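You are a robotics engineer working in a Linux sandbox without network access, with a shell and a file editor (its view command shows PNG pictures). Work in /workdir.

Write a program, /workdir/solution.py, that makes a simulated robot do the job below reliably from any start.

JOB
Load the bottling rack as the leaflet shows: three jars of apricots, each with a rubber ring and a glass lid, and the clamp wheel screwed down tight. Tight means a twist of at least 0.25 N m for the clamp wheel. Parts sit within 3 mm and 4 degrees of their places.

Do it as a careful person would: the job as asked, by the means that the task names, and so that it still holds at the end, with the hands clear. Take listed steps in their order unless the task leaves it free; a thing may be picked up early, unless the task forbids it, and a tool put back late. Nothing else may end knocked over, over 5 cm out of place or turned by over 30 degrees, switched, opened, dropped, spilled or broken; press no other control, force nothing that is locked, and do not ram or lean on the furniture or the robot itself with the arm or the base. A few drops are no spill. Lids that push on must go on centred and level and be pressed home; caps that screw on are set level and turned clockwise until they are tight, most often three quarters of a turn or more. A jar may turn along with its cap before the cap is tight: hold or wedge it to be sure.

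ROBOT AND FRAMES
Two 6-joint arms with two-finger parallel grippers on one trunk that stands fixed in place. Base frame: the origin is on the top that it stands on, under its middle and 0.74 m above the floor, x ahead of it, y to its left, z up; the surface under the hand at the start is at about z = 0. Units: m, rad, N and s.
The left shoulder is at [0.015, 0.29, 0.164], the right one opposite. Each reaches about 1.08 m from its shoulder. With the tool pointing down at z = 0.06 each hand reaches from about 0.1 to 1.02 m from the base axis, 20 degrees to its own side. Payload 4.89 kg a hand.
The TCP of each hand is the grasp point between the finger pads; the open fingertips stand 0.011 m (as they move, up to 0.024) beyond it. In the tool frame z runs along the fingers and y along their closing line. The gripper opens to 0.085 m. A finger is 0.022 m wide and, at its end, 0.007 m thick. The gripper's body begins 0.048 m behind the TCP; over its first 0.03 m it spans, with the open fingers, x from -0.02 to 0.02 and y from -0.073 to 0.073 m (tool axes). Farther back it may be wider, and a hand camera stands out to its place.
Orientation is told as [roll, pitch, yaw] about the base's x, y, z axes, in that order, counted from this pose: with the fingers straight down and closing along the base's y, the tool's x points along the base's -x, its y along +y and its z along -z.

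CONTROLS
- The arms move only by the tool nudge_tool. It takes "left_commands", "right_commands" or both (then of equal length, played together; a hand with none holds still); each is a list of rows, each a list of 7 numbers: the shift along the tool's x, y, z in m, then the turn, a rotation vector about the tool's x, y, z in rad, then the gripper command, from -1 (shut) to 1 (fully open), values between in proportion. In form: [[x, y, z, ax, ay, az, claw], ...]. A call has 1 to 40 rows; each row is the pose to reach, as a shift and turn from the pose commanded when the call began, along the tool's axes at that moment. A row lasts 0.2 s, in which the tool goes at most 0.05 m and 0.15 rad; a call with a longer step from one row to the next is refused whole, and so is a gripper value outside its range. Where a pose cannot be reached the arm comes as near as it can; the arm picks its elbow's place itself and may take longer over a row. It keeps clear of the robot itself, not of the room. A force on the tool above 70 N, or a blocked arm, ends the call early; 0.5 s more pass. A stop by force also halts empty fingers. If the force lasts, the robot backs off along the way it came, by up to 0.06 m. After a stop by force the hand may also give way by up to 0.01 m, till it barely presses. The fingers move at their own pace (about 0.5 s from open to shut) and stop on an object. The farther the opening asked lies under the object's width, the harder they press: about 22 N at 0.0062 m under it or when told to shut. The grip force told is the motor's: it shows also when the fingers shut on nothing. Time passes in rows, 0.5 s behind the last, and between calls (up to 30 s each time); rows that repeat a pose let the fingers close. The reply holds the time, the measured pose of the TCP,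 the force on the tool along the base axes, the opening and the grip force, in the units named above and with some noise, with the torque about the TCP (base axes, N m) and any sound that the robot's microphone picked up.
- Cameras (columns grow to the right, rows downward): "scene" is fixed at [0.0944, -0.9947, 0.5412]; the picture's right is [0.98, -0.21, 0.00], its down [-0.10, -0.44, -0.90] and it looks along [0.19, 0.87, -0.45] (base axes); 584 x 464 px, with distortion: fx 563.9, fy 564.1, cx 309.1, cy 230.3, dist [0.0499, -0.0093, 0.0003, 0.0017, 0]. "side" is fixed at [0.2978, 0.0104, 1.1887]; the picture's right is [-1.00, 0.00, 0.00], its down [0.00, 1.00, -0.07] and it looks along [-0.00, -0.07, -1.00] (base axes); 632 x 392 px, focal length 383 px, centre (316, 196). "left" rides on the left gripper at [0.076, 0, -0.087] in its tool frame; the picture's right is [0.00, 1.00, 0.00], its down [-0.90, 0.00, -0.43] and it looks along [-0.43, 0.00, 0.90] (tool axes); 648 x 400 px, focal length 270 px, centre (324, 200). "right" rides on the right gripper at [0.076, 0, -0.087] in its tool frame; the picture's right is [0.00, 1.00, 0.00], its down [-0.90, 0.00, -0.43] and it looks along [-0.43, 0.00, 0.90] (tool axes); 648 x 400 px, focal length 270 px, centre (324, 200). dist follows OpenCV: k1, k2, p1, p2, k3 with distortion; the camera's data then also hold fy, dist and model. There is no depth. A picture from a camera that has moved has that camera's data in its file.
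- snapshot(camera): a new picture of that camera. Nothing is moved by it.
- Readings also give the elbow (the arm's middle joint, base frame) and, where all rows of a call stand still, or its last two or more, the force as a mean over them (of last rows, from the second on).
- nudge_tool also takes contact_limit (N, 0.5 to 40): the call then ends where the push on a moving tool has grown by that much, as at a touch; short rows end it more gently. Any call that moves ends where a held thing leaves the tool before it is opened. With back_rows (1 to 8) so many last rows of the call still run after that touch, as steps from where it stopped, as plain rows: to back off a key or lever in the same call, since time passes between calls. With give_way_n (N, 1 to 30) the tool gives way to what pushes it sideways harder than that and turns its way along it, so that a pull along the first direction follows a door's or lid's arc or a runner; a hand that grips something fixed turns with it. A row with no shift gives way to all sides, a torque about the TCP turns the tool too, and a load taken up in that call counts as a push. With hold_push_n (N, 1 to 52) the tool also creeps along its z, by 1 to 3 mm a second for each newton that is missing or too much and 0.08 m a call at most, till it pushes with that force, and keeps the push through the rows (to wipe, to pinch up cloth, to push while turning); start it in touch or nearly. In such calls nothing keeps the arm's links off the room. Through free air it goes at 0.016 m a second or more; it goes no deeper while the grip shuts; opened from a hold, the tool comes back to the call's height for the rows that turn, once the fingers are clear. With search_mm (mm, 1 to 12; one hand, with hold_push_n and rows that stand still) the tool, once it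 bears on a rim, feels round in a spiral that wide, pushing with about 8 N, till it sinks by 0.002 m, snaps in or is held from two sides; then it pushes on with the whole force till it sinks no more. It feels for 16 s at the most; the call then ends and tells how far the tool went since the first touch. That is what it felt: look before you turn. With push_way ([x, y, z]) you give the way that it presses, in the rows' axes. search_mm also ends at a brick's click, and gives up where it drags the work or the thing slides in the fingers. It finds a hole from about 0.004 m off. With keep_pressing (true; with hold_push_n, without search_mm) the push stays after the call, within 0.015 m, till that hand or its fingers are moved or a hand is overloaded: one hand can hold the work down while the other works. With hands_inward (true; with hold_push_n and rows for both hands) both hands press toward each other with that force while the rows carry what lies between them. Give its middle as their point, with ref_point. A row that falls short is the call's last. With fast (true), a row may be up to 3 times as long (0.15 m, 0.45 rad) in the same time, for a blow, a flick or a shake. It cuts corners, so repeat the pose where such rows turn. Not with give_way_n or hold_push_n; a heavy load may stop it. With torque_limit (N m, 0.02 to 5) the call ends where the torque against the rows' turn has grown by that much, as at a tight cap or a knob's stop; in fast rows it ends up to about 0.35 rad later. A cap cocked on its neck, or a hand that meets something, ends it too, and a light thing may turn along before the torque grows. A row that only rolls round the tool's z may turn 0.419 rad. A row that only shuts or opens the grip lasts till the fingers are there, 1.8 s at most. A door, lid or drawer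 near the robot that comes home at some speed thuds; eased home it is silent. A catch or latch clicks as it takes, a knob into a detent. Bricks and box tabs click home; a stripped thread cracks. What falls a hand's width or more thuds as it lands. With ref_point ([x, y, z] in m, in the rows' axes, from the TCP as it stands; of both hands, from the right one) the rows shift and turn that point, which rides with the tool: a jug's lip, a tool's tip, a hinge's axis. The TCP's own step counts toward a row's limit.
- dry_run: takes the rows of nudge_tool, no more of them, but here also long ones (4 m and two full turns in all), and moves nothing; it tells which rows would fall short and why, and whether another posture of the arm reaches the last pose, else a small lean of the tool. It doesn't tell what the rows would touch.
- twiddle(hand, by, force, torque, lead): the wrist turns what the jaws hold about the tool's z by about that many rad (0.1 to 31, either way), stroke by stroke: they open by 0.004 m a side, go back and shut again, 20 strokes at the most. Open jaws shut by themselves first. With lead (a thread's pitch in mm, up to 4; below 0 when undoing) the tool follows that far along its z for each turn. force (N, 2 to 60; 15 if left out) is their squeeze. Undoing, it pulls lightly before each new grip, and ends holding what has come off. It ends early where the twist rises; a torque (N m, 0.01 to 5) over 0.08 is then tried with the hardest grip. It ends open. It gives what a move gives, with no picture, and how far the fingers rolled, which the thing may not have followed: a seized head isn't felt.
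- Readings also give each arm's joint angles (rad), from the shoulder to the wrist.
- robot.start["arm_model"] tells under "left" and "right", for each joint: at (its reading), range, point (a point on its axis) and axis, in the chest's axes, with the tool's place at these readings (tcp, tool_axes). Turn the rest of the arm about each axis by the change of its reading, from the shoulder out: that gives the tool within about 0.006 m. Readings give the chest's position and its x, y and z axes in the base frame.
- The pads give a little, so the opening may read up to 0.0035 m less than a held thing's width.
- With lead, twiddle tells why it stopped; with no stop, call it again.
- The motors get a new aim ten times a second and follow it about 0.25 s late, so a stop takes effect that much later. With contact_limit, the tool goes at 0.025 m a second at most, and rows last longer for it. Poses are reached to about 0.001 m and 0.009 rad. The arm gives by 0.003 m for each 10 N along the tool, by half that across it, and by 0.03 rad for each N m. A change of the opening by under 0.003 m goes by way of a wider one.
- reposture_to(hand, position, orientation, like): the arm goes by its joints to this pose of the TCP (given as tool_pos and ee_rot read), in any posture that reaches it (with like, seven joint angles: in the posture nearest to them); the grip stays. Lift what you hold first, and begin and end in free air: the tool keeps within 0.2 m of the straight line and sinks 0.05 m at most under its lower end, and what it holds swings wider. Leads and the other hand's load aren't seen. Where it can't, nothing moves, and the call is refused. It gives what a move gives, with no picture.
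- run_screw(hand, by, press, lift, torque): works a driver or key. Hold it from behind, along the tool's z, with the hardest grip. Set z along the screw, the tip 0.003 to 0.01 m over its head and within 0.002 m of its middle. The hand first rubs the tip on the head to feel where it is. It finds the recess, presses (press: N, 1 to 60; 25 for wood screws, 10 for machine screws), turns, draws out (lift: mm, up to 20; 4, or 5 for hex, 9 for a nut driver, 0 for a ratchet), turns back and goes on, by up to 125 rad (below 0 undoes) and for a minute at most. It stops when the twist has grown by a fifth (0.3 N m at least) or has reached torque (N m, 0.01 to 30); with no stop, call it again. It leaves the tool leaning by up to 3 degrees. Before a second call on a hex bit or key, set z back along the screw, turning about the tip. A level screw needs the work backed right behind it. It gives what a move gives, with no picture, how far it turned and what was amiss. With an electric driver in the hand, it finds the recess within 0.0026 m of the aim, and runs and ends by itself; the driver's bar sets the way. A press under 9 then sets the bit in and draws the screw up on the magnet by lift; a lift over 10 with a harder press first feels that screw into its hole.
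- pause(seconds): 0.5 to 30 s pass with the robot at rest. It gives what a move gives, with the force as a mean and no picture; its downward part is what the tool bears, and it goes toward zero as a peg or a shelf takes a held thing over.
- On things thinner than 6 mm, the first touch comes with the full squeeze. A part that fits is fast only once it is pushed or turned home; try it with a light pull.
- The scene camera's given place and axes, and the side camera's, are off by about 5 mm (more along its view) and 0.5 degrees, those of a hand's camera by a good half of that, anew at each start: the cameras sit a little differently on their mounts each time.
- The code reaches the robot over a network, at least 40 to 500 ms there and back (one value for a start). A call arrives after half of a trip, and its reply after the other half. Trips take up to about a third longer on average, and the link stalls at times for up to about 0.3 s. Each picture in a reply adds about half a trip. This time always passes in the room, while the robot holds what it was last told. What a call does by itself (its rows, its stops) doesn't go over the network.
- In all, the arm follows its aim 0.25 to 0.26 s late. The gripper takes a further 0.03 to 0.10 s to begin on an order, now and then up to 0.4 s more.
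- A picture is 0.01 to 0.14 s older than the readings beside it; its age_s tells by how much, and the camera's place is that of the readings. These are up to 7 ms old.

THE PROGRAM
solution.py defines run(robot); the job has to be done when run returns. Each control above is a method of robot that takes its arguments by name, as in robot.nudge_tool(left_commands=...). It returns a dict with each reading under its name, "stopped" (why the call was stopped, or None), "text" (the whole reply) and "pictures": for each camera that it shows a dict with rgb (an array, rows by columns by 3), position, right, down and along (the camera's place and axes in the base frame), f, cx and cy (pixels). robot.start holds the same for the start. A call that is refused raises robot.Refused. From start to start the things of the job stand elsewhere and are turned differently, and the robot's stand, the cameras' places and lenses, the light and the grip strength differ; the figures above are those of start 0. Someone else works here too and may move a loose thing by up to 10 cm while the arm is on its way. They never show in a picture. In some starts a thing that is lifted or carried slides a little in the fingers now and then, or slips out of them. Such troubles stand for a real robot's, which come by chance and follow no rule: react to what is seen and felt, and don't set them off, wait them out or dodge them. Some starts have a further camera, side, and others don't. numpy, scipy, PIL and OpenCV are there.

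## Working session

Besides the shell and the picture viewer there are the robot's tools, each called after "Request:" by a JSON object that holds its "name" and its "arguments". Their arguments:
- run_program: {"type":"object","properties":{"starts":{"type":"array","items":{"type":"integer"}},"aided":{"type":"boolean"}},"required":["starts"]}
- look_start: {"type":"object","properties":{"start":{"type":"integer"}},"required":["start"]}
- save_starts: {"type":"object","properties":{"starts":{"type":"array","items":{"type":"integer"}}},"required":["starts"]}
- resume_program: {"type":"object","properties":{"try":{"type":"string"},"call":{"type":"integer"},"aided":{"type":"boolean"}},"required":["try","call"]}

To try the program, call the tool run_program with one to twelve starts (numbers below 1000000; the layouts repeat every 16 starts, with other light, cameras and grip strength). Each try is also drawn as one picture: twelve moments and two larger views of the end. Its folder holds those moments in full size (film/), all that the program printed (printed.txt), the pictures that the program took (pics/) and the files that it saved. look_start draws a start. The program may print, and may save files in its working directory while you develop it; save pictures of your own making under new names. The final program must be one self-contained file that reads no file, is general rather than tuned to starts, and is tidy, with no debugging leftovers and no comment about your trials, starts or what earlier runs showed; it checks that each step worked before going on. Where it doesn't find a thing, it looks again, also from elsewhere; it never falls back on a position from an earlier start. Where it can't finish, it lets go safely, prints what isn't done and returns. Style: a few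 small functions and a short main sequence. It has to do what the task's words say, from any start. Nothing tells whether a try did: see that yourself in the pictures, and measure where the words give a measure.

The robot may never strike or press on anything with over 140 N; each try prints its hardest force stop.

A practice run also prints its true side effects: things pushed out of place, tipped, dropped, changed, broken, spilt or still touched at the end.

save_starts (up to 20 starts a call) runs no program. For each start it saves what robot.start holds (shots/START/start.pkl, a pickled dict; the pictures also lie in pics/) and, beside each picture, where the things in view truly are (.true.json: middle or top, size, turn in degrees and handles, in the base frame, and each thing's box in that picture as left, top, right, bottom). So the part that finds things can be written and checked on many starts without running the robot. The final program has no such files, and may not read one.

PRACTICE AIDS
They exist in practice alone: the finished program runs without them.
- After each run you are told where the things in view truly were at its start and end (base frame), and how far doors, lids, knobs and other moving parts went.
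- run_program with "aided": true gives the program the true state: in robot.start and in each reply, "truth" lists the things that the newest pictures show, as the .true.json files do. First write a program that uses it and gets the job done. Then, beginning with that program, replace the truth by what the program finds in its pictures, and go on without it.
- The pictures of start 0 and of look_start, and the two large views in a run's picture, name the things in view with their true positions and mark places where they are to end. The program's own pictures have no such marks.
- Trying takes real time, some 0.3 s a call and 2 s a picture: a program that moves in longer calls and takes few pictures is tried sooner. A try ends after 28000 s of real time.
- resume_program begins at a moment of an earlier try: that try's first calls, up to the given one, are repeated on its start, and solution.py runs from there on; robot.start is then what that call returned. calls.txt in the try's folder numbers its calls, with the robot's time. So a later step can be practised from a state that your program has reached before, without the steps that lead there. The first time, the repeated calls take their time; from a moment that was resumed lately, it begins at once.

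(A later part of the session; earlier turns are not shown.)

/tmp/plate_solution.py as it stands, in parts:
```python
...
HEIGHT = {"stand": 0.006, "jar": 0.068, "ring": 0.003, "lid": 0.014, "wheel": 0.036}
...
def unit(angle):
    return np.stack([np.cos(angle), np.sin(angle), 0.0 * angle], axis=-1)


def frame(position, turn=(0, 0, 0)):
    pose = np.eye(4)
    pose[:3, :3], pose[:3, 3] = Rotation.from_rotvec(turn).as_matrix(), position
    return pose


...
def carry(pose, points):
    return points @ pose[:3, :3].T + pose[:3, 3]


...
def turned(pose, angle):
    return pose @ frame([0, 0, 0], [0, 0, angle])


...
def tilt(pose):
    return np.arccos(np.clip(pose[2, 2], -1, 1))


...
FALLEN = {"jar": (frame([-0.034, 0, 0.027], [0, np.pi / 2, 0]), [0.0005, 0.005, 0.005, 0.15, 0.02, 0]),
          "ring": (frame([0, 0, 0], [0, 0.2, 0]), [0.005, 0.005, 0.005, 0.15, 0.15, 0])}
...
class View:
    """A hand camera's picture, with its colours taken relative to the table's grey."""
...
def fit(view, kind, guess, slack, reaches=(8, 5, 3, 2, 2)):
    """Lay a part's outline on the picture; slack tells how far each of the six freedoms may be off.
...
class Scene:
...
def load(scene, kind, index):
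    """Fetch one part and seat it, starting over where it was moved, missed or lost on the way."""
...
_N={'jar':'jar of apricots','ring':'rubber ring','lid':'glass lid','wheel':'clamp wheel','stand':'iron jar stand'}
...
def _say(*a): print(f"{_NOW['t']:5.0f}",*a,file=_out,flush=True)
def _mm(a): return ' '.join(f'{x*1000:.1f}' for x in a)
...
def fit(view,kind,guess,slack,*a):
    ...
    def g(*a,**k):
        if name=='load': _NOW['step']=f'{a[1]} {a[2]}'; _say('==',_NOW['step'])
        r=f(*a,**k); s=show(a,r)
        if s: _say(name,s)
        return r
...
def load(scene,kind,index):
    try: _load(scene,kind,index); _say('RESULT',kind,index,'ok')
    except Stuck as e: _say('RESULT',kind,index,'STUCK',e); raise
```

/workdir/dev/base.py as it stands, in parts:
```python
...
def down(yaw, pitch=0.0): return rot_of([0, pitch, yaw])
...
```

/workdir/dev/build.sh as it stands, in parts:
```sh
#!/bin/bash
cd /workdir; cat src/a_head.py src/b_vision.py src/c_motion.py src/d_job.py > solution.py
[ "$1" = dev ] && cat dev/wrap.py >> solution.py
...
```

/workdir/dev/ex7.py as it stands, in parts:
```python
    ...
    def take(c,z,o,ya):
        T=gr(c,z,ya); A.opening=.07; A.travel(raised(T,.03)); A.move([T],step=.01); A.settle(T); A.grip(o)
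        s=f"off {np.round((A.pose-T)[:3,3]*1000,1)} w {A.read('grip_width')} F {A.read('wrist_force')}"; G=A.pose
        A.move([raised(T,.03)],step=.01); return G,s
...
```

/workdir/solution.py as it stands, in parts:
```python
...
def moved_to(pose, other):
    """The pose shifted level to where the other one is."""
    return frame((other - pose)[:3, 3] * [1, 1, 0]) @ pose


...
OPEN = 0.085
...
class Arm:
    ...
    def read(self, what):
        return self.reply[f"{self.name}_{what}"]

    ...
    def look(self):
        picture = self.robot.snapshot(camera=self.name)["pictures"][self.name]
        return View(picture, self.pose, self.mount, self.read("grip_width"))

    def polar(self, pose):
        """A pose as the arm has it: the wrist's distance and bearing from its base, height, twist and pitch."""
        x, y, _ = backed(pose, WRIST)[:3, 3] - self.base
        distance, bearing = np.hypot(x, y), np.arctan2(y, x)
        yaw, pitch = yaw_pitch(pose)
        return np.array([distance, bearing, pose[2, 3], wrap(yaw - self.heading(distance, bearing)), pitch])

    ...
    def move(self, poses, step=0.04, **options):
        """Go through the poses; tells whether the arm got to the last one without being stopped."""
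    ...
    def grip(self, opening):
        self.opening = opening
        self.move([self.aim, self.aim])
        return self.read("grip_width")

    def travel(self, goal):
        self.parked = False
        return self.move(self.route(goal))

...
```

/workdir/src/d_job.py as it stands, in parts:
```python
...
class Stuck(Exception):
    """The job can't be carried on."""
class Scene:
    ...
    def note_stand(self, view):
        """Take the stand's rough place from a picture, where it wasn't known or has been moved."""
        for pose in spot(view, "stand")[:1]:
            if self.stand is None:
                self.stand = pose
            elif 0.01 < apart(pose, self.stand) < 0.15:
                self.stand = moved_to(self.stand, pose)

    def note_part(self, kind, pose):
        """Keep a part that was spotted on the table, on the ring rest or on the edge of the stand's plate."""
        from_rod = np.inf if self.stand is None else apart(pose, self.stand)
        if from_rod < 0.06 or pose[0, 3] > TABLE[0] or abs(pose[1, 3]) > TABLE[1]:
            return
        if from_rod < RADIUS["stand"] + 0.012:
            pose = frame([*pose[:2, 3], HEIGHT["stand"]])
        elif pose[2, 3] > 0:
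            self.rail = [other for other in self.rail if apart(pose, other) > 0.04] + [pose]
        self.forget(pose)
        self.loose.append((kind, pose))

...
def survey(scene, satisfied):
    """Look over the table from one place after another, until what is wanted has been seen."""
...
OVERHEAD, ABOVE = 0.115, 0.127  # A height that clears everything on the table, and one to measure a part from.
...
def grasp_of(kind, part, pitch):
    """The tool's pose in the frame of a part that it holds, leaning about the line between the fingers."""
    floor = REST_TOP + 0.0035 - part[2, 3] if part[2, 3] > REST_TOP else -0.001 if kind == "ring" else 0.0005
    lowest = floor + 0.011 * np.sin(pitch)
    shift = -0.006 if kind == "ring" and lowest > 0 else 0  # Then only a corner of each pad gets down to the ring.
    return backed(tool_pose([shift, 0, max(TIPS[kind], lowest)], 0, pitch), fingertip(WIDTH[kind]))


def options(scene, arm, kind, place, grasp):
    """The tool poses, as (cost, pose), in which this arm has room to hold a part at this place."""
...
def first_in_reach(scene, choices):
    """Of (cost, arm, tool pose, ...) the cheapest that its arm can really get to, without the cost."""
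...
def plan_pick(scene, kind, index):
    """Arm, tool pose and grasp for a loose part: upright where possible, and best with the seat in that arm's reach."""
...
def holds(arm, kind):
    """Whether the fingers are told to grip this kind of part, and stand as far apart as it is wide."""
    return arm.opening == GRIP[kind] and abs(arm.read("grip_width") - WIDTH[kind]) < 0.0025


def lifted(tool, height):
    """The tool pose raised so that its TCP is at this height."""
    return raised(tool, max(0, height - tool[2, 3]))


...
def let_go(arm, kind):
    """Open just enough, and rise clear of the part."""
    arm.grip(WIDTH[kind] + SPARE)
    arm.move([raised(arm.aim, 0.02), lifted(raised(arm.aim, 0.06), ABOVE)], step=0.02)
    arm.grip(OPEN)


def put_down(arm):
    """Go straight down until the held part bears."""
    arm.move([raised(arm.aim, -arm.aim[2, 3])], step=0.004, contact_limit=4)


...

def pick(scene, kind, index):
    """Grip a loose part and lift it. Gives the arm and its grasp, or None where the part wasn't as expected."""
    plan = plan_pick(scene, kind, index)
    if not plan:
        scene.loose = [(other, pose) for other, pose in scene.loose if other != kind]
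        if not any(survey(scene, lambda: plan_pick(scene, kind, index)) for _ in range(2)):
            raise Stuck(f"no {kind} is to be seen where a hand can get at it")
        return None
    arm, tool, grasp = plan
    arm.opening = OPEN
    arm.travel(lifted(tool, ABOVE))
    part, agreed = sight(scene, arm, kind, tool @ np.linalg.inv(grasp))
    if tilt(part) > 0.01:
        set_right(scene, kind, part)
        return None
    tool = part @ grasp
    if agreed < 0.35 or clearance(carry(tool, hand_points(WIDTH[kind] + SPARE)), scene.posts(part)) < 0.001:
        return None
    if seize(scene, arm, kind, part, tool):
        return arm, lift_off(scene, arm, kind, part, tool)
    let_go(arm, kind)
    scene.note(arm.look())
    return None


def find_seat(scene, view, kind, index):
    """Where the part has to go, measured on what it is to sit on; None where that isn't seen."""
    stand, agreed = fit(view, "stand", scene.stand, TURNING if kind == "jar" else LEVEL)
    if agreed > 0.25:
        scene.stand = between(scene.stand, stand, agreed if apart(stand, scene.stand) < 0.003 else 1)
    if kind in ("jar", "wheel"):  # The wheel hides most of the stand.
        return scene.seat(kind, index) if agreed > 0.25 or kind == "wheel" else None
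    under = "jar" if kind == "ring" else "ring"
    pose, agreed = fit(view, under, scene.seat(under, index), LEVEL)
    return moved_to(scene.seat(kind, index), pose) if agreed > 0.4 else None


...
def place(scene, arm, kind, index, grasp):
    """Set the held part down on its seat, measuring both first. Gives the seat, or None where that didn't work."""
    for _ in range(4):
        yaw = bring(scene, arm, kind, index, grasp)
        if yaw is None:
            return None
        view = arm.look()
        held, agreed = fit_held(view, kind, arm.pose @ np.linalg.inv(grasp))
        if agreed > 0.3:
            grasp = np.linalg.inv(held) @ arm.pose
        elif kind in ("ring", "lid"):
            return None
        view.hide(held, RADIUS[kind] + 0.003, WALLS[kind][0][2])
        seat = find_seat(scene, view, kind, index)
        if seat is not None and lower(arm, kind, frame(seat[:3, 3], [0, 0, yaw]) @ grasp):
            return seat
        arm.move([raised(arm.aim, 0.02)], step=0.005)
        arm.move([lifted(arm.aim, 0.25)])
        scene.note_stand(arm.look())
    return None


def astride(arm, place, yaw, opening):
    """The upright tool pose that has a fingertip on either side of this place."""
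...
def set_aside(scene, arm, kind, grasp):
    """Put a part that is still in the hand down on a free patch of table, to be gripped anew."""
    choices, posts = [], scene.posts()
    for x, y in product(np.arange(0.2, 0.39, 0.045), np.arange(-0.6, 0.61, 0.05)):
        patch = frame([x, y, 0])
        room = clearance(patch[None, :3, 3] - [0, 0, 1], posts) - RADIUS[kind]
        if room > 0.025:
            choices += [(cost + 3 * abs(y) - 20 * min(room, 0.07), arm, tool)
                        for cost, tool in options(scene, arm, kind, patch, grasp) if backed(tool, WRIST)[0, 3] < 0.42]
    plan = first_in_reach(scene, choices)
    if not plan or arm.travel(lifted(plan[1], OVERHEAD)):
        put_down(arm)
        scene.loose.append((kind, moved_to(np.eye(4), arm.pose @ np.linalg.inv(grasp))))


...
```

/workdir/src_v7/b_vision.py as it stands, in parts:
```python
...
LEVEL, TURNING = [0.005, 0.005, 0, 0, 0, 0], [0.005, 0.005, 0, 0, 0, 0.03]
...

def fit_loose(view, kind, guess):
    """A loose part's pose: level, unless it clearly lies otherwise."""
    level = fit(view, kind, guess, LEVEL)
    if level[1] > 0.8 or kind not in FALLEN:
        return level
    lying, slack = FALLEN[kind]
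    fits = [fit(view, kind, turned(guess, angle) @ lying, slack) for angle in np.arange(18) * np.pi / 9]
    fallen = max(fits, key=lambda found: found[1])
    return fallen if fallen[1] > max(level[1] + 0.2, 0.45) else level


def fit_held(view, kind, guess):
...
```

View /tmp/o.png

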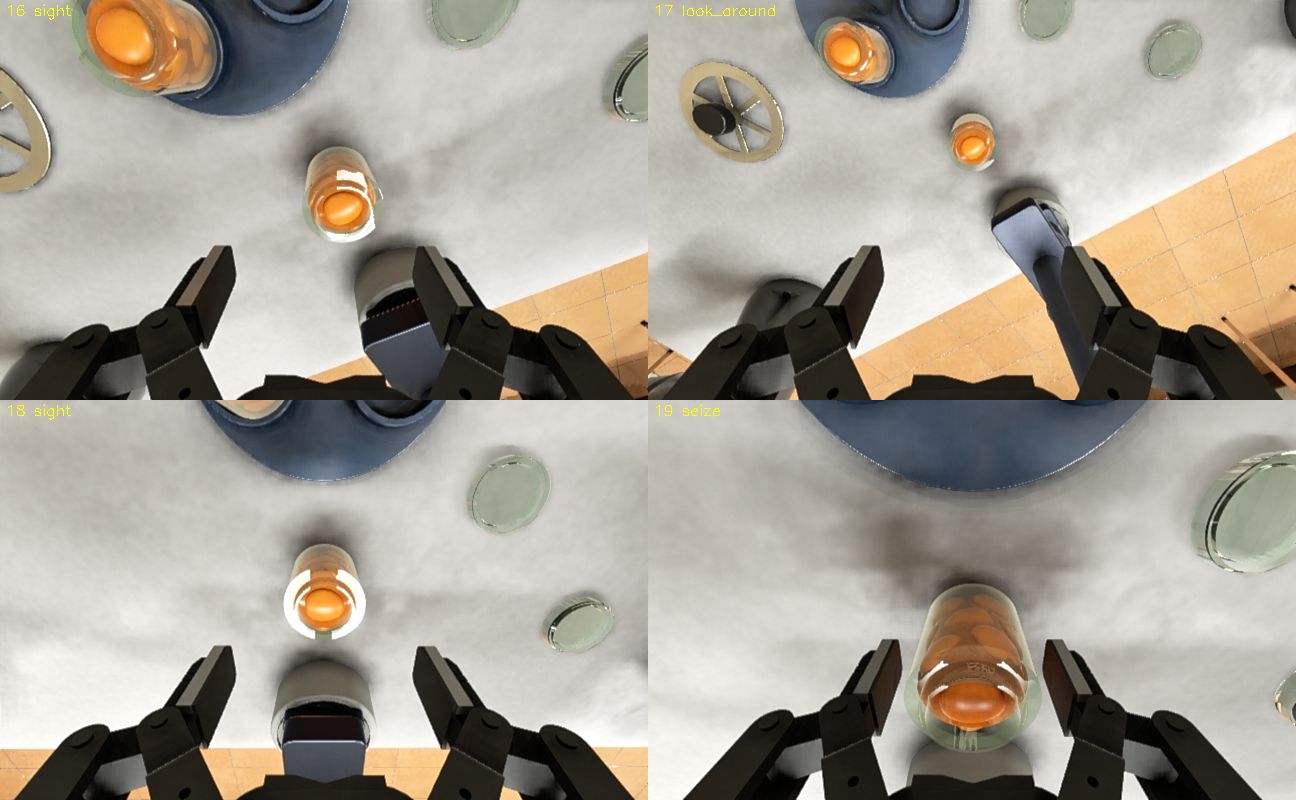

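```bash
cd /workdir && cat > dev/t19.py <<'E'
import sys,pickle,cv2,glob,numpy as np
from multiprocessing import Pool
sys.path.insert(0,'/workdir'); import solution as S
N={'lid':'glass lid','ring':'rubber ring','jar':'jar of apricots','wheel':'clamp wheel'}
def one(f):
    out=[]
    for i,l in enumerate(pickle.load(open(f,'rb'))):
        F=[x for x in l.get('fits',[]) if x['who']=='fit_loose']
        if not F or not l['truth']: continue
        x=F[0]; kind=x['kind']; g=x['guess']
        T=[t for t in l['truth'] if t['name']==N[kind]]
        if not T: continue
        t=min(T,key=lambda t:np.linalg.norm(np.array(t['centre'][:2])-g[:2,3]))
        off=np.linalg.norm(np.array(t['centre'][:2])-g[:2,3])
        if x['q']>.8 and t['tilt']%180==0: continue
        pic=dict(l['pic']); pic['rgb']=cv2.imdecode(pic['rgb'],1)
        v=S.View(pic,l['pose'],l['mount'],l['w'])
        l0=S.fit(v,kind,g,S.LEVEL)
        lv=max([l0]+[S.fit(v,kind,S.frame(0.009*S.unit(a))@g,S.LEVEL) for a in np.arange(6)*np.pi/3],key=lambda f:f[1])
        fa=(g,0)
        if kind in S.FALLEN:
            lying,slack=S.FALLEN[kind]
            fa=max([S.fit(v,kind,S.turned(g,a)@lying,slack) for a in np.arange(18)*np.pi/9],key=lambda f:f[1])
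        mid=lambda p:S.carry(p,np.array([0,0,S.HEIGHT[kind]/2]))
        out.append(dict(run=f.split('/')[-2],i=i,kind=kind,tilt=t['tilt'],off=off,q0=l0[1],e0=np.linalg.norm((mid(l0[0])-t['centre'])[:2]),q1=lv[1],e1=np.linalg.norm((mid(lv[0])-t['centre'])[:2]),qf=fa[1],zf=mid(fa[0])[2],tf=np.degrees(S.tilt(fa[0])),tz=t['centre'][2]))
    return out
if __name__=='__main__':
    fs=sorted(glob.glob('/workdir/runs/02[1-9]*/log.pkl')+glob.glob('/workdir/runs/03*/log.pkl'))
    with Pool(4) as p: R=sum(p.map(one,fs,1),[])
    pickle.dump(R,open('/tmp/R.pkl','wb')); print(len(fs),len(R))
E
nproc; time OMP_NUM_THREADS=1 python dev/t19.py; python - <<'E'
import pickle
R=pickle.load(open('/tmp/R.pkl','rb'))
for r in R:
    if r['e0']>.002 or r['e1']>.002 or r['tilt']%180 or r['qf']>r['q0']+.1 or r['q1']<.5:
        print(r['run'],r['i'],r['kind'],'tilt',r['tilt'],f"off {r['off']*1e3:.0f} | q0 {r['q0']:.2f} e {r['e0']*1e3:.1f} | q1 {r['q1']:.2f} e {r['e1']*1e3:.1f} | qf {r['qf']:.2f} z {r['zf']*1e3:.0f}/{r['tz']*1e3:.0f} t {r['tf']:.0f}")
E
```

```text
2
37 136
021_start42 13 jar tilt 90 off 5 | q0 0.20 e 2.8 | q1 0.22 e 6.7 | qf 0.79 z 22/27 t 96
021_start42 15 jar tilt 0 off 38 | q0 0.05 e 38.4 | q1 0.07 e 33.4 | qf 0.13 z 33/34 t 101
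021_start43 21 jar tilt 90 off 4 | q0 0.22 e 2.9 | q1 0.25 e 8.7 | qf 0.68 z 24/27 t 96
021_start43 23 jar tilt 0 off 33 | q0 0.07 e 26.4 | q1 0.09 e 26.6 | qf 0.15 z 26/34 t 92
021_start43 45 ring tilt 180 off 2 | q0 0.69 e 1.1 | q1 0.69 e 1.1 | qf 0.79 z -1/2 t 10
021_start46 13 jar tilt 90 off 3 | q0 0.23 e 6.4 | q1 0.26 e 13.2 | qf 0.78 z 24/27 t 97
021_start46 15 jar tilt 0 off 39 | q0 0.04 e 39.7 | q1 0.06 e 26.1 | qf 0.16 z 28/34 t 90
021_start49 16 jar tilt 180 off 7 | q0 0.61 e 2.7 | q1 0.61 e 2.7 | qf 0.56 z 14/34 t 92
021_start50 13 jar tilt 90 off 4 | q0 0.27 e 2.8 | q1 0.36 e 14.2 | qf 0.86 z 24/27 t 97
021_start50 15 jar tilt 0 off 40 | q0 0.04 e 43.3 | q1 0.05 e 37.5 | qf 0.10 z 30/34 t 85
021_start53 18 jar tilt 0 off 33 | q0 0.04 e 33.4 | q1 0.12 e 19.1 | qf 0.14 z 25/34 t 93
023_start12 13 jar tilt 0 off 73 | q0 0.07 e 61.3 | q1 0.07 e 61.3 | qf 0.12 z 28/34 t 89
023_start12 14 jar tilt 0 off 23 | q0 0.10 e 22.1 | q1 0.18 e 8.8 | qf 0.39 z 9/34 t 122
023_start19 22 jar tilt 0 off 689 | q0 0.08 e 691.8 | q1 0.28 e 691.1 | qf 0.28 z 29/40 t 77
023_start46 16 jar tilt 0 off 82 | q0 0.00 e 82.4 | q1 0.00 e 82.4 | qf 0.00 z 27/34 t 90
025_start58 18 jar tilt 0 off 5 | q0 0.47 e 0.7 | q1 0.47 e 0.7 | qf 0.38 z -5/34 t 86
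025_start65 16 jar tilt 0 off 23 | q0 0.08 e 27.2 | q1 0.24 e 10.4 | qf 0.20 z 36/34 t 74
025_start66 36 lid tilt 0 off 2 | q0 0.75 e 2.3 | q1 0.75 e 2.3 | qf 0.00 z 7/7 t 0
032_start101 16 jar tilt 0 off 13 | q0 0.12 e 10.5 | q1 0.64 e 0.2 | qf 0.49 z 0/34 t 76
032_start101 24 ring tilt 11 off 3 | q0 0.61 e 0.4 | q1 0.61 e 0.4 | qf 1.00 z 8/7 t 12
032_start101 35 ring tilt 171 off 3 | q0 0.44 e 7.2 | q1 0.44 e 7.2 | qf 0.90 z 12/12 t 11
032_start101 37 ring tilt 171 off 4 | q0 0.56 e 4.1 | q1 0.56 e 4.1 | qf 0.90 z 12/12 t 9
032_start101 46 ring tilt 172 off 1 | q0 0.72 e 0.1 | q1 0.72 e 0.1 | qf 0.88 z 6/5 t 5
032_start101 49 ring tilt 173 off 1 | q0 0.83 e 2.1 | q1 0.83 e 2.1 | qf 0.88 z 5/5 t 4
032_start101 55 lid tilt 7 off 4 | q0 0.85 e 0.3 | q1 0.85 e 0.3 | qf 0.00 z 7/10 t 0
032_start101 67 lid tilt 12 off 1 | q0 0.94 e 0.9 | q1 0.94 e 0.9 | qf 0.00 z 13/12 t 0
032_start102 28 ring tilt 13 off 4 | q0 0.56 e 0.6 | q1 0.56 e 0.6 | qf 0.93 z 9/8 t 28
032_start103 32 ring tilt 7 off 3 | q0 0.56 e 0.8 | q1 0.56 e 0.8 | qf 1.00 z 6/5 t 10
032_start103 40 ring tilt 12 off 4 | q0 0.58 e 0.3 | q1 0.63 e 2.4 | qf 1.00 z 10/7 t 11
032_start103 51 lid tilt 170 off 1 | q0 0.92 e 0.5 | q1 0.92 e 0.5 | qf 0.00 z 13/11 t 0
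032_start104 28 ring tilt 9 off 4 | q0 0.78 e 0.2 | q1 0.80 e 0.1 | qf 1.00 z 7/6 t 9
032_start104 36 ring tilt 7 off 1 | q0 0.58 e 0.6 | q1 0.58 e 0.6 | qf 1.00 z 4/5 t 17
032_start104 56 lid tilt 9 off 3 | q0 0.86 e 3.2 | q1 0.86 e 3.2 | qf 0.00 z 7/11 t 0
032_start116 34 ring tilt 10 off 1 | q0 0.62 e 0.7 | q1 0.62 e 0.7 | qf 0.81 z 5/6 t 11
032_start116 37 ring tilt 10 off 1 | q0 0.63 e 1.3 | q1 0.64 e 1.3 | qf 0.78 z 5/6 t 11
032_start116 40 ring tilt 10 off 0 | q0 0.62 e 1.3 | q1 0.62 e 1.3 | qf 0.79 z 5/6 t 11
032_start116 43 ring tilt 10 off 0 | q0 0.60 e 1.3 | q1 0.61 e 1.3 | qf 0.79 z 5/6 t 11
032_start116 46 ring tilt 155 off 3 | q0 0.26 e 4.0 | q1 0.26 e 4.0 | qf 0.55 z 12/12 t 26
real	1m8.566s
user	1m55.368s
sys	0m1.413s
```

```bash
cd /workdir && python - <<'E'
def edit(p,pairs):
    s=open(p).read()
    for a,b in pairs:
        assert s.count(a)==1,(s.count(a),a); s=s.replace(a,b)
    open(p,'w').write(s)
edit('src/b_vision.py',[('''def fit_loose(view, kind, guess):
    """A loose part's pose: level, unless it clearly lies otherwise."""
    level = fit(view, kind, guess, LEVEL)
    if level[1] > 0.8 or kind not in FALLEN:
        return level
    lying, slack = FALLEN[kind]
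    fits = [fit(view, kind, turned(guess, angle) @ lying, slack) for angle in np.arange(18) * np.pi / 9]
    fallen = max(fits, key=lambda found: found[1])
    return fallen if fallen[1] > max(level[1] + 0.2, 0.45) else level
''','''def fit_loose(view, kind, guess):
    """A loose part's pose: level and about where it is expected, unless it clearly lies otherwise."""
    found = fit(view, kind, guess, LEVEL)
    doubts = [(frame([0.009, 0, 0]), LEVEL, 6)] + ([(*FALLEN[kind], 18)] if kind in FALLEN else [])
    for change, slack, count in doubts:
        if found[1] < 0.8:
            fits = [fit(view, kind, turned(guess, k * 2 * np.pi / count) @ change, slack) for k in range(count)]
            other = max(fits, key=lambda other: other[1])
            found = other if other[1] > max(found[1] + 0.15, 0.53) else found
    return found
''')])
edit('src/d_job.py',[
('''            pose = frame([*pose[:2, 3], HEIGHT["stand"]])
''','''            x, y = (pose - self.stand)[:2, 3]
            pose = frame([*pose[:2, 3], HEIGHT["stand"]], [0, 0, np.arctan2(y, x)])
'''),
('''    lowest = floor + 0.011 * np.sin(pitch)
''','''    lowest = floor + 0.011 * abs(np.sin(pitch))
'''),
('''def pick(scene, kind, index):
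    """Grip a loose part and lift it. Gives the arm and its grasp, or None where the part wasn't as expected."""
    plan = plan_pick(scene, kind, index)
    if not plan:
        scene.loose = [(other, pose) for other, pose in scene.loose if other != kind]
        if not any(survey(scene, lambda: plan_pick(scene, kind, index)) for _ in range(2)):
            raise Stuck(f"no {kind} is to be seen where a hand can get at it")
        return None
    arm, tool, grasp = plan
    arm.opening = OPEN
''','''def take(scene, kind, arm, tool, grasp):
    """Grip a loose part and lift it. Gives the arm and its grasp, or None where the part wasn't as expected."""
    arm.opening = OPEN
'''),
('''def find_seat(scene, view, kind, index):
''','''def pick(scene, kind, index):
    """Take the handiest part of a kind; where none is known, look for them anew and give None."""
    plan = plan_pick(scene, kind, index)
    if plan:
        return take(scene, kind, *plan)
    scene.loose = [(other, pose) for other, pose in scene.loose if other != kind]
    if not any(survey(scene, lambda: plan_pick(scene, kind, index)) for _ in range(2)):
        raise Stuck(f"no {kind} is to be seen where a hand can get at it")
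    return None


def find_seat(scene, view, kind, index):
'''),
('''        scene.note_stand(arm.look())
    return None
''','''        scene.note_stand(arm.look())
    if kind == "lid" and holds(arm, kind):  # One that has slipped before may be upside down.
        turn_over(scene, arm, grasp)
    return None
'''),
('''    """Put a part that is still in the hand down on a free patch of table, to be gripped anew."""
''','''    """Put a part that is still in the hand down on a free patch of table. Gives its place, or None on a loss."""
'''),
('''    if not plan or arm.travel(lifted(plan[1], OVERHEAD)):
        put_down(arm)
        scene.loose.append((kind, moved_to(np.eye(4), arm.pose @ np.linalg.inv(grasp))))
''','''    if plan and not arm.travel(lifted(plan[1], OVERHEAD)):
        return None
    put_down(arm)
    scene.loose.append((kind, moved_to(np.eye(4), arm.pose @ np.linalg.inv(grasp))))
    return scene.loose[-1][1]


def turn_over(scene, arm, grasp):
    """Grip a held lid anew with the hand leaning one way, and lean it the other way to tip the lid over its edge."""
    lid = set_aside(scene, arm, "lid", grasp)
    let_go(arm, "lid")
    if lid is None:
        return
    grasp = grasp_of("lid", lid, -0.65)
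    plan = first_in_reach(scene, [(cost, arm, tool) for cost, tool in options(scene, arm, "lid", lid, grasp)])
    if plan and take(scene, "lid", *plan, grasp):
        set_aside(scene, arm, "lid", grasp_of("lid", lid, 1.35))
        arm.grip(OPEN)
'''),
])
E
cat > dev/flip.py <<'E'


# ======== flip test: turns two lids over first, with the program's own means
_FL=set(); _place=place
def _lids(arm,tag):
    T=[t for t in arm.robot.snapshot(camera=arm.name)['truth']+arm.robot.snapshot(camera='scene')['truth'] if t['name']==_N['lid'] and t['centre'][2]<.06]
    _say('LIDS',tag,sorted({(_mm(t['centre']),t['tilt']) for t in T}))
_turn_over=turn_over
def turn_over(scene,arm,grasp):
    _say('TURN OVER'); _turn_over(scene,arm,grasp); _say('released at',_mm(arm.pose[:3,3]),np.round(arm.polar(arm.pose),2))
    arm.move([lifted(arm.aim,.15)]); _lids(arm,'after')
def place(scene,arm,kind,index,grasp):
    if kind!='lid' or index in _FL or index==1: return _place(scene,arm,kind,index,grasp)
    _FL.add(index); turn_over(scene,arm,grasp)
    return None
_load=load
def load(scene,kind,index):
    try: _load(scene,kind,index); _say('RESULT',kind,index,'ok')
    except Stuck as e: _say('RESULT',kind,index,'STUCK',e); raise
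E
dev/build.sh dev && cat dev/flip.py >> solution.py && python -m py_compile solution.py; rm -rf __pycache__
```

```text
1161 solution.py
```

Request:
{"name": "run_program", "arguments": {"starts": [101,103,105,108], "aided": true}}

```text
start 101: the program ran to its end; ended at 912 s after 481 calls; force stops 0; side effects: none; picture: runs/033_start101/film.png
truly, at the start (base frame, m): iron jar stand middle [0.305, 0.0, 0.05], turned -90.0 degrees; jar of apricots middle [0.187, 0.299, 0.034], turned -69.0 degrees; rubber ring middle [0.352, -0.206, 0.019], turned -68.0 degrees; glass lid middle [0.437, 0.051, 0.007], turned -89.0 degrees; jar of apricots middle [0.141, -0.002, 0.034], turned -83.0 degrees; rubber ring middle [0.384, -0.285, 0.019], turned -68.0 degrees; glass lid middle [0.205, -0.135, 0.007], turned 2.0 degrees; jar of apricots middle [0.475, 0.234, 0.034], turned 15.0 degrees; rubber ring middle [0.416, -0.364, 0.019], turned -68.0 degrees; glass lid middle [0.094, -0.232, 0.007], turned 58.0 degrees; clamp wheel middle [0.326, 0.227, 0.018], turned -95.0 degrees; leaflet middle [0.644, 0.014, 0.133], turned -90.0 degrees; ring rest middle [0.384, -0.285, 0.009], turned -68.0 degrees
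truly, at the end (base frame, m): iron jar stand middle [0.304, 0.002, 0.05], turned -90.0 degrees; jar of apricots middle [0.356, 0.001, 0.04], turned -135.0 degrees; rubber ring middle [0.278, -0.043, 0.067], turned -121.0 degrees; glass lid middle [0.357, 0.002, 0.076], turned -120.0 degrees; jar of apricots middle [0.278, -0.043, 0.04], turned -39.0 degrees; rubber ring middle [0.279, 0.046, 0.067], turned 78.0 degrees; glass lid middle [0.278, -0.043, 0.076], turned -61.0 degrees; jar of apricots middle [0.278, 0.046, 0.04], turned 76.0 degrees; rubber ring middle [0.357, 0.001, 0.067], turned -17.0 degrees; glass lid middle [0.278, 0.046, 0.076], turned -133.0 degrees; clamp wheel middle [0.304, 0.002, 0.101], turned -144.0 degrees; leaflet middle [0.644, 0.014, 0.133], turned -90.0 degrees; ring rest middle [0.384, -0.285, 0.009], turned -68.0 degrees
The rack is loaded, and the wheel is tight at 0.47 N m.

start 103: the program ran to its end; ended at 1358 s after 744 calls; force stops 0; side effects: none; picture: runs/033_start103/film.png
truly, at the start (base frame, m): iron jar stand middle [0.291, -0.034, 0.05], turned -87.0 degrees; jar of apricots middle [0.255, 0.155, 0.034], turned 64.0 degrees; rubber ring middle [0.261, -0.215, 0.019], turned -86.0 degrees; glass lid middle [0.457, -0.036, 0.007], turned 24.0 degrees; jar of apricots middle [0.386, 0.351, 0.034], turned -90.0 degrees; rubber ring middle [0.268, -0.3, 0.019], turned -86.0 degrees; glass lid middle [0.459, -0.225, 0.007], turned 175.0 degrees; jar of apricots middle [0.237, 0.237, 0.034], turned 92.0 degrees; rubber ring middle [0.274, -0.385, 0.019], turned -86.0 degrees; glass lid middle [0.178, -0.427, 0.007], turned -84.0 degrees; clamp wheel middle [0.437, 0.174, 0.018],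 turned 171.0 degrees; leaflet middle [0.647, 0.051, 0.133], turned -94.0 degrees; ring rest middle [0.268, -0.3, 0.009], turned -86.0 degrees
truly, at the end (base frame, m): iron jar stand middle [0.291, -0.034, 0.05], turned -87.0 degrees; jar of apricots middle [0.343, -0.032, 0.04], turned 7.0 degrees; rubber ring middle [0.344, -0.031, 0.068], turned -121.0 degrees; glass lid middle [0.344, -0.032, 0.076], turned 49.0 degrees; jar of apricots middle [0.267, -0.08, 0.04], turned 107.0 degrees; rubber ring middle [0.262, 0.01, 0.068], turned -48.0 degrees; glass lid middle [0.263, 0.01, 0.076], turned -121.0 degrees; jar of apricots middle [0.263, 0.01, 0.04], turned 148.0 degrees; rubber ring middle [0.267, -0.08, 0.068], turned -118.0 degrees; glass lid middle [0.268, -0.08, 0.081], turned 145.0 degrees; clamp wheel middle [0.437, 0.174, 0.018], turned 171.0 degrees; ring rest middle [0.268, -0.3, 0.009], turned -86.0 degrees
Stopped: a lid stays cocked. Not done: lid 3, wheel 1, tightening the wheel.

start 105: the program ran to its end; ended at 1213 s after 608 calls; force stops 0; side effects: none; picture: runs/033_start105/film.png
truly, at the start (base frame, m): iron jar stand middle [0.275, -0.018, 0.05], turned -91.0 degrees; jar of apricots middle [0.15, 0.184, 0.034], turned 81.0 degrees; rubber ring middle [0.224, -0.177, 0.019], turned -101.0 degrees; glass lid middle [0.282, -0.479, 0.007], turned 9.0 degrees; jar of apricots middle [0.399, 0.394, 0.034], turned 90.0 degrees; rubber ring middle [0.208, -0.261, 0.019], turned -101.0 degrees; glass lid middle [0.33, -0.346, 0.007], turned -60.0 degrees; jar of apricots middle [0.264, 0.379, 0.034], turned 83.0 degrees; rubber ring middle [0.192, -0.344, 0.019], turned -101.0 degrees; glass lid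 middle [0.421, -0.204, 0.007], turned -130.0 degrees; clamp wheel middle [0.339, 0.223, 0.018], turned 105.0 degrees; leaflet middle [0.577, 0.081, 0.133], turned -95.0 degrees; ring rest middle [0.208, -0.261, 0.009], turned -101.0 degrees
truly, at the end (base frame, m): iron jar stand middle [0.273, -0.019, 0.05], turned -91.0 degrees; jar of apricots middle [0.248, 0.026, 0.04], turned 109.0 degrees; rubber ring middle [0.326, -0.02, 0.067], turned -130.0 degrees; glass lid middle [0.247, -0.063, 0.076], turned 98.0 degrees; jar of apricots middle [0.325, -0.02, 0.04], turned 60.0 degrees; rubber ring middle [0.248, 0.027, 0.067], turned -80.0 degrees; glass lid middle [0.325, -0.021, 0.076], turned -16.0 degrees; jar of apricots middle [0.247, -0.063, 0.04], turned 67.0 degrees; rubber ring middle [0.247, -0.064, 0.067], turned -75.0 degrees; glass lid middle [0.249, 0.027, 0.076], turned -12.0 degrees; clamp wheel middle [0.273, -0.019, 0.101], turned 69.0 degrees; leaflet middle [0.577, 0.081, 0.133], turned -95.0 degrees; ring rest middle [0.208, -0.261, 0.009], turned -101.0 degrees
The rack is loaded, and the wheel is tight at 0.45 N m.

start 108: the program ran to its end; ended at 1293 s after 625 calls; force stops 0; side effects: none; picture: runs/033_start108/film.png
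truly, at the start (base frame, m): iron jar stand middle [0.261, -0.032, 0.05], turned 85.0 degrees; jar of apricots middle [0.448, -0.06, 0.034], turned 22.0 degrees; rubber ring middle [0.261, -0.197, 0.019], turned -94.0 degrees; glass lid middle [0.11, -0.176, 0.007], turned -145.0 degrees; jar of apricots middle [0.15, 0.179, 0.034], turned -132.0 degrees; rubber ring middle [0.255, -0.282, 0.019], turned -94.0 degrees; glass lid middle [0.415, -0.359, 0.007], turned -11.0 degrees; jar of apricots middle [0.151, 0.325, 0.034], turned -30.0 degrees; rubber ring middle [0.25, -0.367, 0.019], turned -94.0 degrees; glass lid middle [0.387, -0.442, 0.007], turned 4.0 degrees; clamp wheel middle [0.387, 0.212, 0.018], turned -107.0 degrees; leaflet middle [0.613, -0.105, 0.133], turned -94.0 degrees
truly, at the end (base frame, m): iron jar stand middle [0.26, -0.033, 0.05], turned 85.0 degrees; jar of apricots middle [0.289, 0.01, 0.04], turned 32.0 degrees; rubber ring middle [0.29, 0.01, 0.067], turned -106.0 degrees; glass lid middle [0.291, 0.01, 0.076], turned -38.0 degrees; jar of apricots middle [0.207, -0.028, 0.04], turned -48.0 degrees; rubber ring middle [0.208, -0.028, 0.067], turned 154.0 degrees; glass lid middle [0.206, -0.028, 0.076], turned -122.0 degrees; jar of apricots middle [0.281, -0.08, 0.04], turned -133.0 degrees; rubber ring middle [0.281, -0.08, 0.067], turned -66.0 degrees; glass lid middle [0.282, -0.08, 0.076], turned -14.0 degrees; clamp wheel middle [0.26, -0.033, 0.101], turned -133.0 degrees; ring rest middle [0.255, -0.282, 0.009], turned -94.0 degrees; leaflet middle [0.613, -0.105, 0.133], turned -94.0 degrees
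The rack is loaded, and the wheel is tight at 0.53 N m.
```

```bash
cd /workdir; for d in runs/033_*; do echo "== $d"; awk '/== lid 0/{f=1} f' $d/trace.txt | grep -E "TURN|LIDS|released|RESULT|pick FAILED|lower |left the tool|set_aside of|feel_top [-0-9]|dry" | grep -v "move lower" | cut -c1-150 | head -42; done
```

```text
== runs/033_start101
  426 TURN OVER
  426 first_in_reach set_aside of 508: right [ 0.3   1.09  0.02 -0.12  0.  ] at 199.9 -150.1 22.6
  465 first_in_reach set_aside of 87: right [0.47 1.41 0.02 0.7  1.35] at 194.9 -180.9 15.7
  468   move travel right at 255.7 -134.2 170.4 off 60.8 46.7 55.4 F [0.7, 0.1, 0.5] Tz -0.01 w 0.0397 the held thing left the tool; the comman ['hear
  469 released at 255.7 -134.3 170.3 [ 0.36  0.57  0.17  2.25 -0.62]
  470 LIDS after [('190.0 -157.0 7.0', 0), ('437.0 51.0 7.0', 0), ('94.0 -232.0 7.0', 0)]
  510 lower True 0.2 0.1 -0.6
  522 feel_top -0.2
  522 RESULT lid 0 ok
  586 lower True -0.3 -0.1 2.5
  599 feel_top -0.2
  599 RESULT lid 1 ok
  626 TURN OVER
  626 first_in_reach set_aside of 574: left [ 0.3  -1.09  0.02  0.11  0.  ] at 200.1 150.1 23.2
  643 released at 200.7 149.4 127.5 [ 0.31 -1.09  0.13  0.12  0.  ]
  644 LIDS after [('201.0 149.0 7.0', 0)]
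  681 lower True 0.6 0.0 1.9
  693 feel_top -0.4
  693 RESULT lid 2 ok
  725 lower True 0.8 0.0 0.6
  730 RESULT wheel 0 ok
== runs/033_start103
  434 TURN OVER
  434 first_in_reach set_aside of 519: left [ 0.33 -0.97  0.02  0.03 -0.  ] at 244.8 150.0 22.9
  476 first_in_reach set_aside of 115: left [ 0.33 -0.27  0.02  0.65  1.35] at 214.0 164.0 15.7
  495 released at 213.8 163.8 33.3 [ 0.33 -0.27  0.03  0.63  1.35]
  496 LIDS after [('178.0 -427.0 7.0', 0), ('214.0 163.0 7.0', 180), ('459.0 -225.0 7.0', 0)]
  558 lower False 2.9 -1.3 5.2
  590 lower False 2.6 -1.1 5.3
  618 lower False 2.7 -0.7 5.0
  646 lower False 2.7 -0.5 5.0
  649 TURN OVER
  649 first_in_reach set_aside of 555: left [ 0.33 -0.97  0.02  0.03 -0.  ] at 245.0 150.0 23.7
  693 first_in_reach set_aside of 115: left [ 0.33 -0.27  0.02  0.65  1.35] at 214.0 164.0 15.7
  712 released at 214.0 163.6 33.6 [ 0.33 -0.27  0.03  0.66  1.35]
  714 LIDS after [('178.0 -427.0 7.0', 0), ('215.0 166.0 7.0', 0), ('459.0 -225.0 7.0', 0)]
  758 lower True 0.2 -0.1 0.3
  770 feel_top -0.4
  770 RESULT lid 0 ok
  822 lower True -3.5 2.4 0.2
  836 feel_top -0.1
  836 RESULT lid 1 ok
  836   dry left [ 0.86 -1.43  0.02 -1.6   0.  ] 11 row 9: the arm would meet the other arm; short by 0.011 m and 0.035 rad; no
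  836   dry left [ 0.86 -1.43  0.02 -1.86  0.  ] 12 row 10: the arm would meet the other arm; short by 0.02 m and 0.087 rad; no
  836   dry left [ 0.86 -1.43  0.02 -2.13  0.  ] 13 row 11: the arm would meet the other arm; short by 0.024 m and 0.122 rad; n
  836   dry left [ 0.86 -1.43  0.02 -2.39  0.  ] 14 row 12: the arm would meet the other arm; short by 0.023 m and 0.14 rad; no
  836   dry left [ 0.81 -1.34  0.02  1.96  0.35] 12 row 12: the arm would meet the other arm; short by 0.116 m and 0.0 rad; no 
  836   dry left [ 0.79 -1.31  0.02  1.92  0.5 ] 12 row 12: the arm would meet the robot's body; short by 0.07 m and 0.0 rad; a
  836   dry left [ 0.85 -1.29  0.02  1.39  0.5 ] 10 row 10: the arm would meet the other arm; short by 0.052 m and 0.0 rad; ano
  836   dry left [ 0.82 -1.29  0.02  1.65  0.5 ] 11 row 11: the arm would meet the robot's body; short by 0.067 m and 0.0 rad; 
  863 TURN OVER
  863 first_in_reach set_aside of 488: left [ 0.45 -0.9   0.02  0.07  0.65] at 211.2 143.7 23.5
  907 first_in_reach set_aside of 115: left [ 0.33 -0.27  0.02  0.65  1.35] at 214.0 164.0 15.7
  926 released at 213.5 163.7 33.7 [ 0.33 -0.27  0.03  0.62  1.35]
  928 LIDS after [('212.0 162.0 7.0', 180)]
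  988 lower False 0.4 -3.0 6.3
 1016 lower False -1.0 -2.2 9.4
 1044 lower False 3.4 -1.3 6.4
 1072 lower False 3.0 0.2 6.7
 1076 TURN OVER
 1076 first_in_reach set_aside of 505: left [ 0.31 -0.99  0.02  0.03 -0.08] at 244.0 150.9 20.8
 1114 released at 250.4 162.1 126.1 [ 0.29 -0.46  0.13 -2.1  -0.65]
 1116 LIDS after [('245.0 151.0 7.0', 180)]
 1177 lower False 0.5 -2.9 6.6
== runs/033_start105
  483 TURN OVER
  483 first_in_reach set_aside of 434: left [ 0.3  -1.09  0.02  0.11  0.  ] at 200.7 149.6 23.2
  524 first_in_reach set_aside of 92: left [ 0.47 -1.41  0.02 -0.7   1.35] at 194.9 180.9 15.7
  540 released at 194.2 180.7 33.7 [ 0.47 -1.41  0.03 -0.72  1.35]
  541 LIDS after [('189.0 184.0 7.0', 180), ('282.0 -479.0 7.0', 0), ('330.0 -346.0 7.0', 0)]
  580 lower True -0.7 -0.1 -0.4
  594 feel_top -0.3
  594 RESULT lid 0 ok
  664 lower False 3.1 0.1 5.0
  692 lower False 2.8 0.1 4.8
  720 lower False 0.4 -1.8 5.0
  748 lower False 0.9 -2.6 4.8
  751 TURN OVER
  751 first_in_reach set_aside of 676: right [0.39 0.6  0.02 0.01 0.01] at 379.9 -200.1 23.1
  794 first_in_reach set_aside of 51: right [ 0.35 -0.22  0.02 -0.7   1.35] at 340.1 -269.1 15.7
  811 released at 339.7 -269.2 33.2 [ 0.35 -0.22  0.03 -0.71  1.35]
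  812 LIDS after [('282.0 -479.0 7.0', 0), ('345.0 -273.0 7.0', 0)]
  863 lower True 0.4 0.0 -0.4
  874 feel_top -0.6
  874 RESULT lid 1 ok
  899 TURN OVER
  899 first_in_reach set_aside of 684: right [ 0.64  1.31  0.02 -0.05  0.2 ] at 201.8 153.1 22.5
  919   dry right [ 0.57  1.6   0.02 -1.37 -0.65] 10 row 10: the arm would meet the robot's body; short by 0.054 m and 0.0 rad; 
  938 released at 188.3 152.5 127.5 [ 0.61  1.59  0.13 -1.64 -0.64]
  940 LIDS after [('201.0 149.0 7.0', 0)]
  978 lower True -0.2 0.3 0.4
  991 feel_top -0.5
  991 RESULT lid 2 ok
 1023 lower True 0.2 0.2 0.3
 1027 RESULT wheel 0 ok
== runs/033_start108
  496 TURN OVER
  496 first_in_reach set_aside of 461: left [ 0.3  -1.09  0.02  0.12 -0.  ] at 200.3 149.9 23.3
  544 first_in_reach set_aside of 96: left [ 0.33 -0.27  0.02  0.65  1.35] at 214.0 164.0 15.7
  564 released at 214.4 163.5 33.5 [ 0.33 -0.27  0.03  0.66  1.35]
  566 LIDS after [('216.0 167.0 7.0', 180), ('387.0 -442.0 7.0', 0), ('415.0 -359.0 7.0', 0)]
  636 lower False 2.4 0.1 5.7
  669 lower False -0.6 -3.2 5.8
  698 lower False -0.6 -3.0 5.9
  728 lower False 0.3 -3.4 5.7
  732 TURN OVER
  732 first_in_reach set_aside of 461: left [ 0.31 -1.1   0.03  0.12  0.  ] at 200.2 149.7 27.0
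  779 first_in_reach set_aside of 96: left [ 0.33 -0.27  0.02  0.65  1.35] at 214.0 164.0 15.7
  799 released at 214.8 164.4 34.0 [ 0.33 -0.27  0.03  0.64  1.35]
  800 LIDS after [('218.0 162.0 7.0', 0), ('387.0 -442.0 7.0', 0), ('415.0 -359.0 7.0', 0)]
  848 lower True 0.2 -0.5 1.2
  861 feel_top -0.3
  861 RESULT lid 0 ok
  900 lower True -0.9 0.3 1.5
  914 feel_top -0.3
  914 RESULT lid 1 ok
  960 TURN OVER
  960 first_in_reach set_aside of 671: right [ 0.59  1.33  0.02 -0.06  0.  ] at 199.8 149.9 23.2
  981   dry right [ 0.57  1.6   0.02 -1.37 -0.65] 10 row 10: the arm would meet the robot's body; short by 0.052 m and 0.0 rad; 
 1002 released at 188.9 153.4 127.6 [ 0.61  1.59  0.13 -1.63 -0.65]
 1004 LIDS after [('201.0 151.0 7.0', 0)]
 1049 lower True 0.1 0.0 0.6
 1064 feel_top -0.3
 1064 RESULT lid 2 ok
 1102 lower True -0.9 0.1 0.3
 1107 RESULT wheel 0 ok
```

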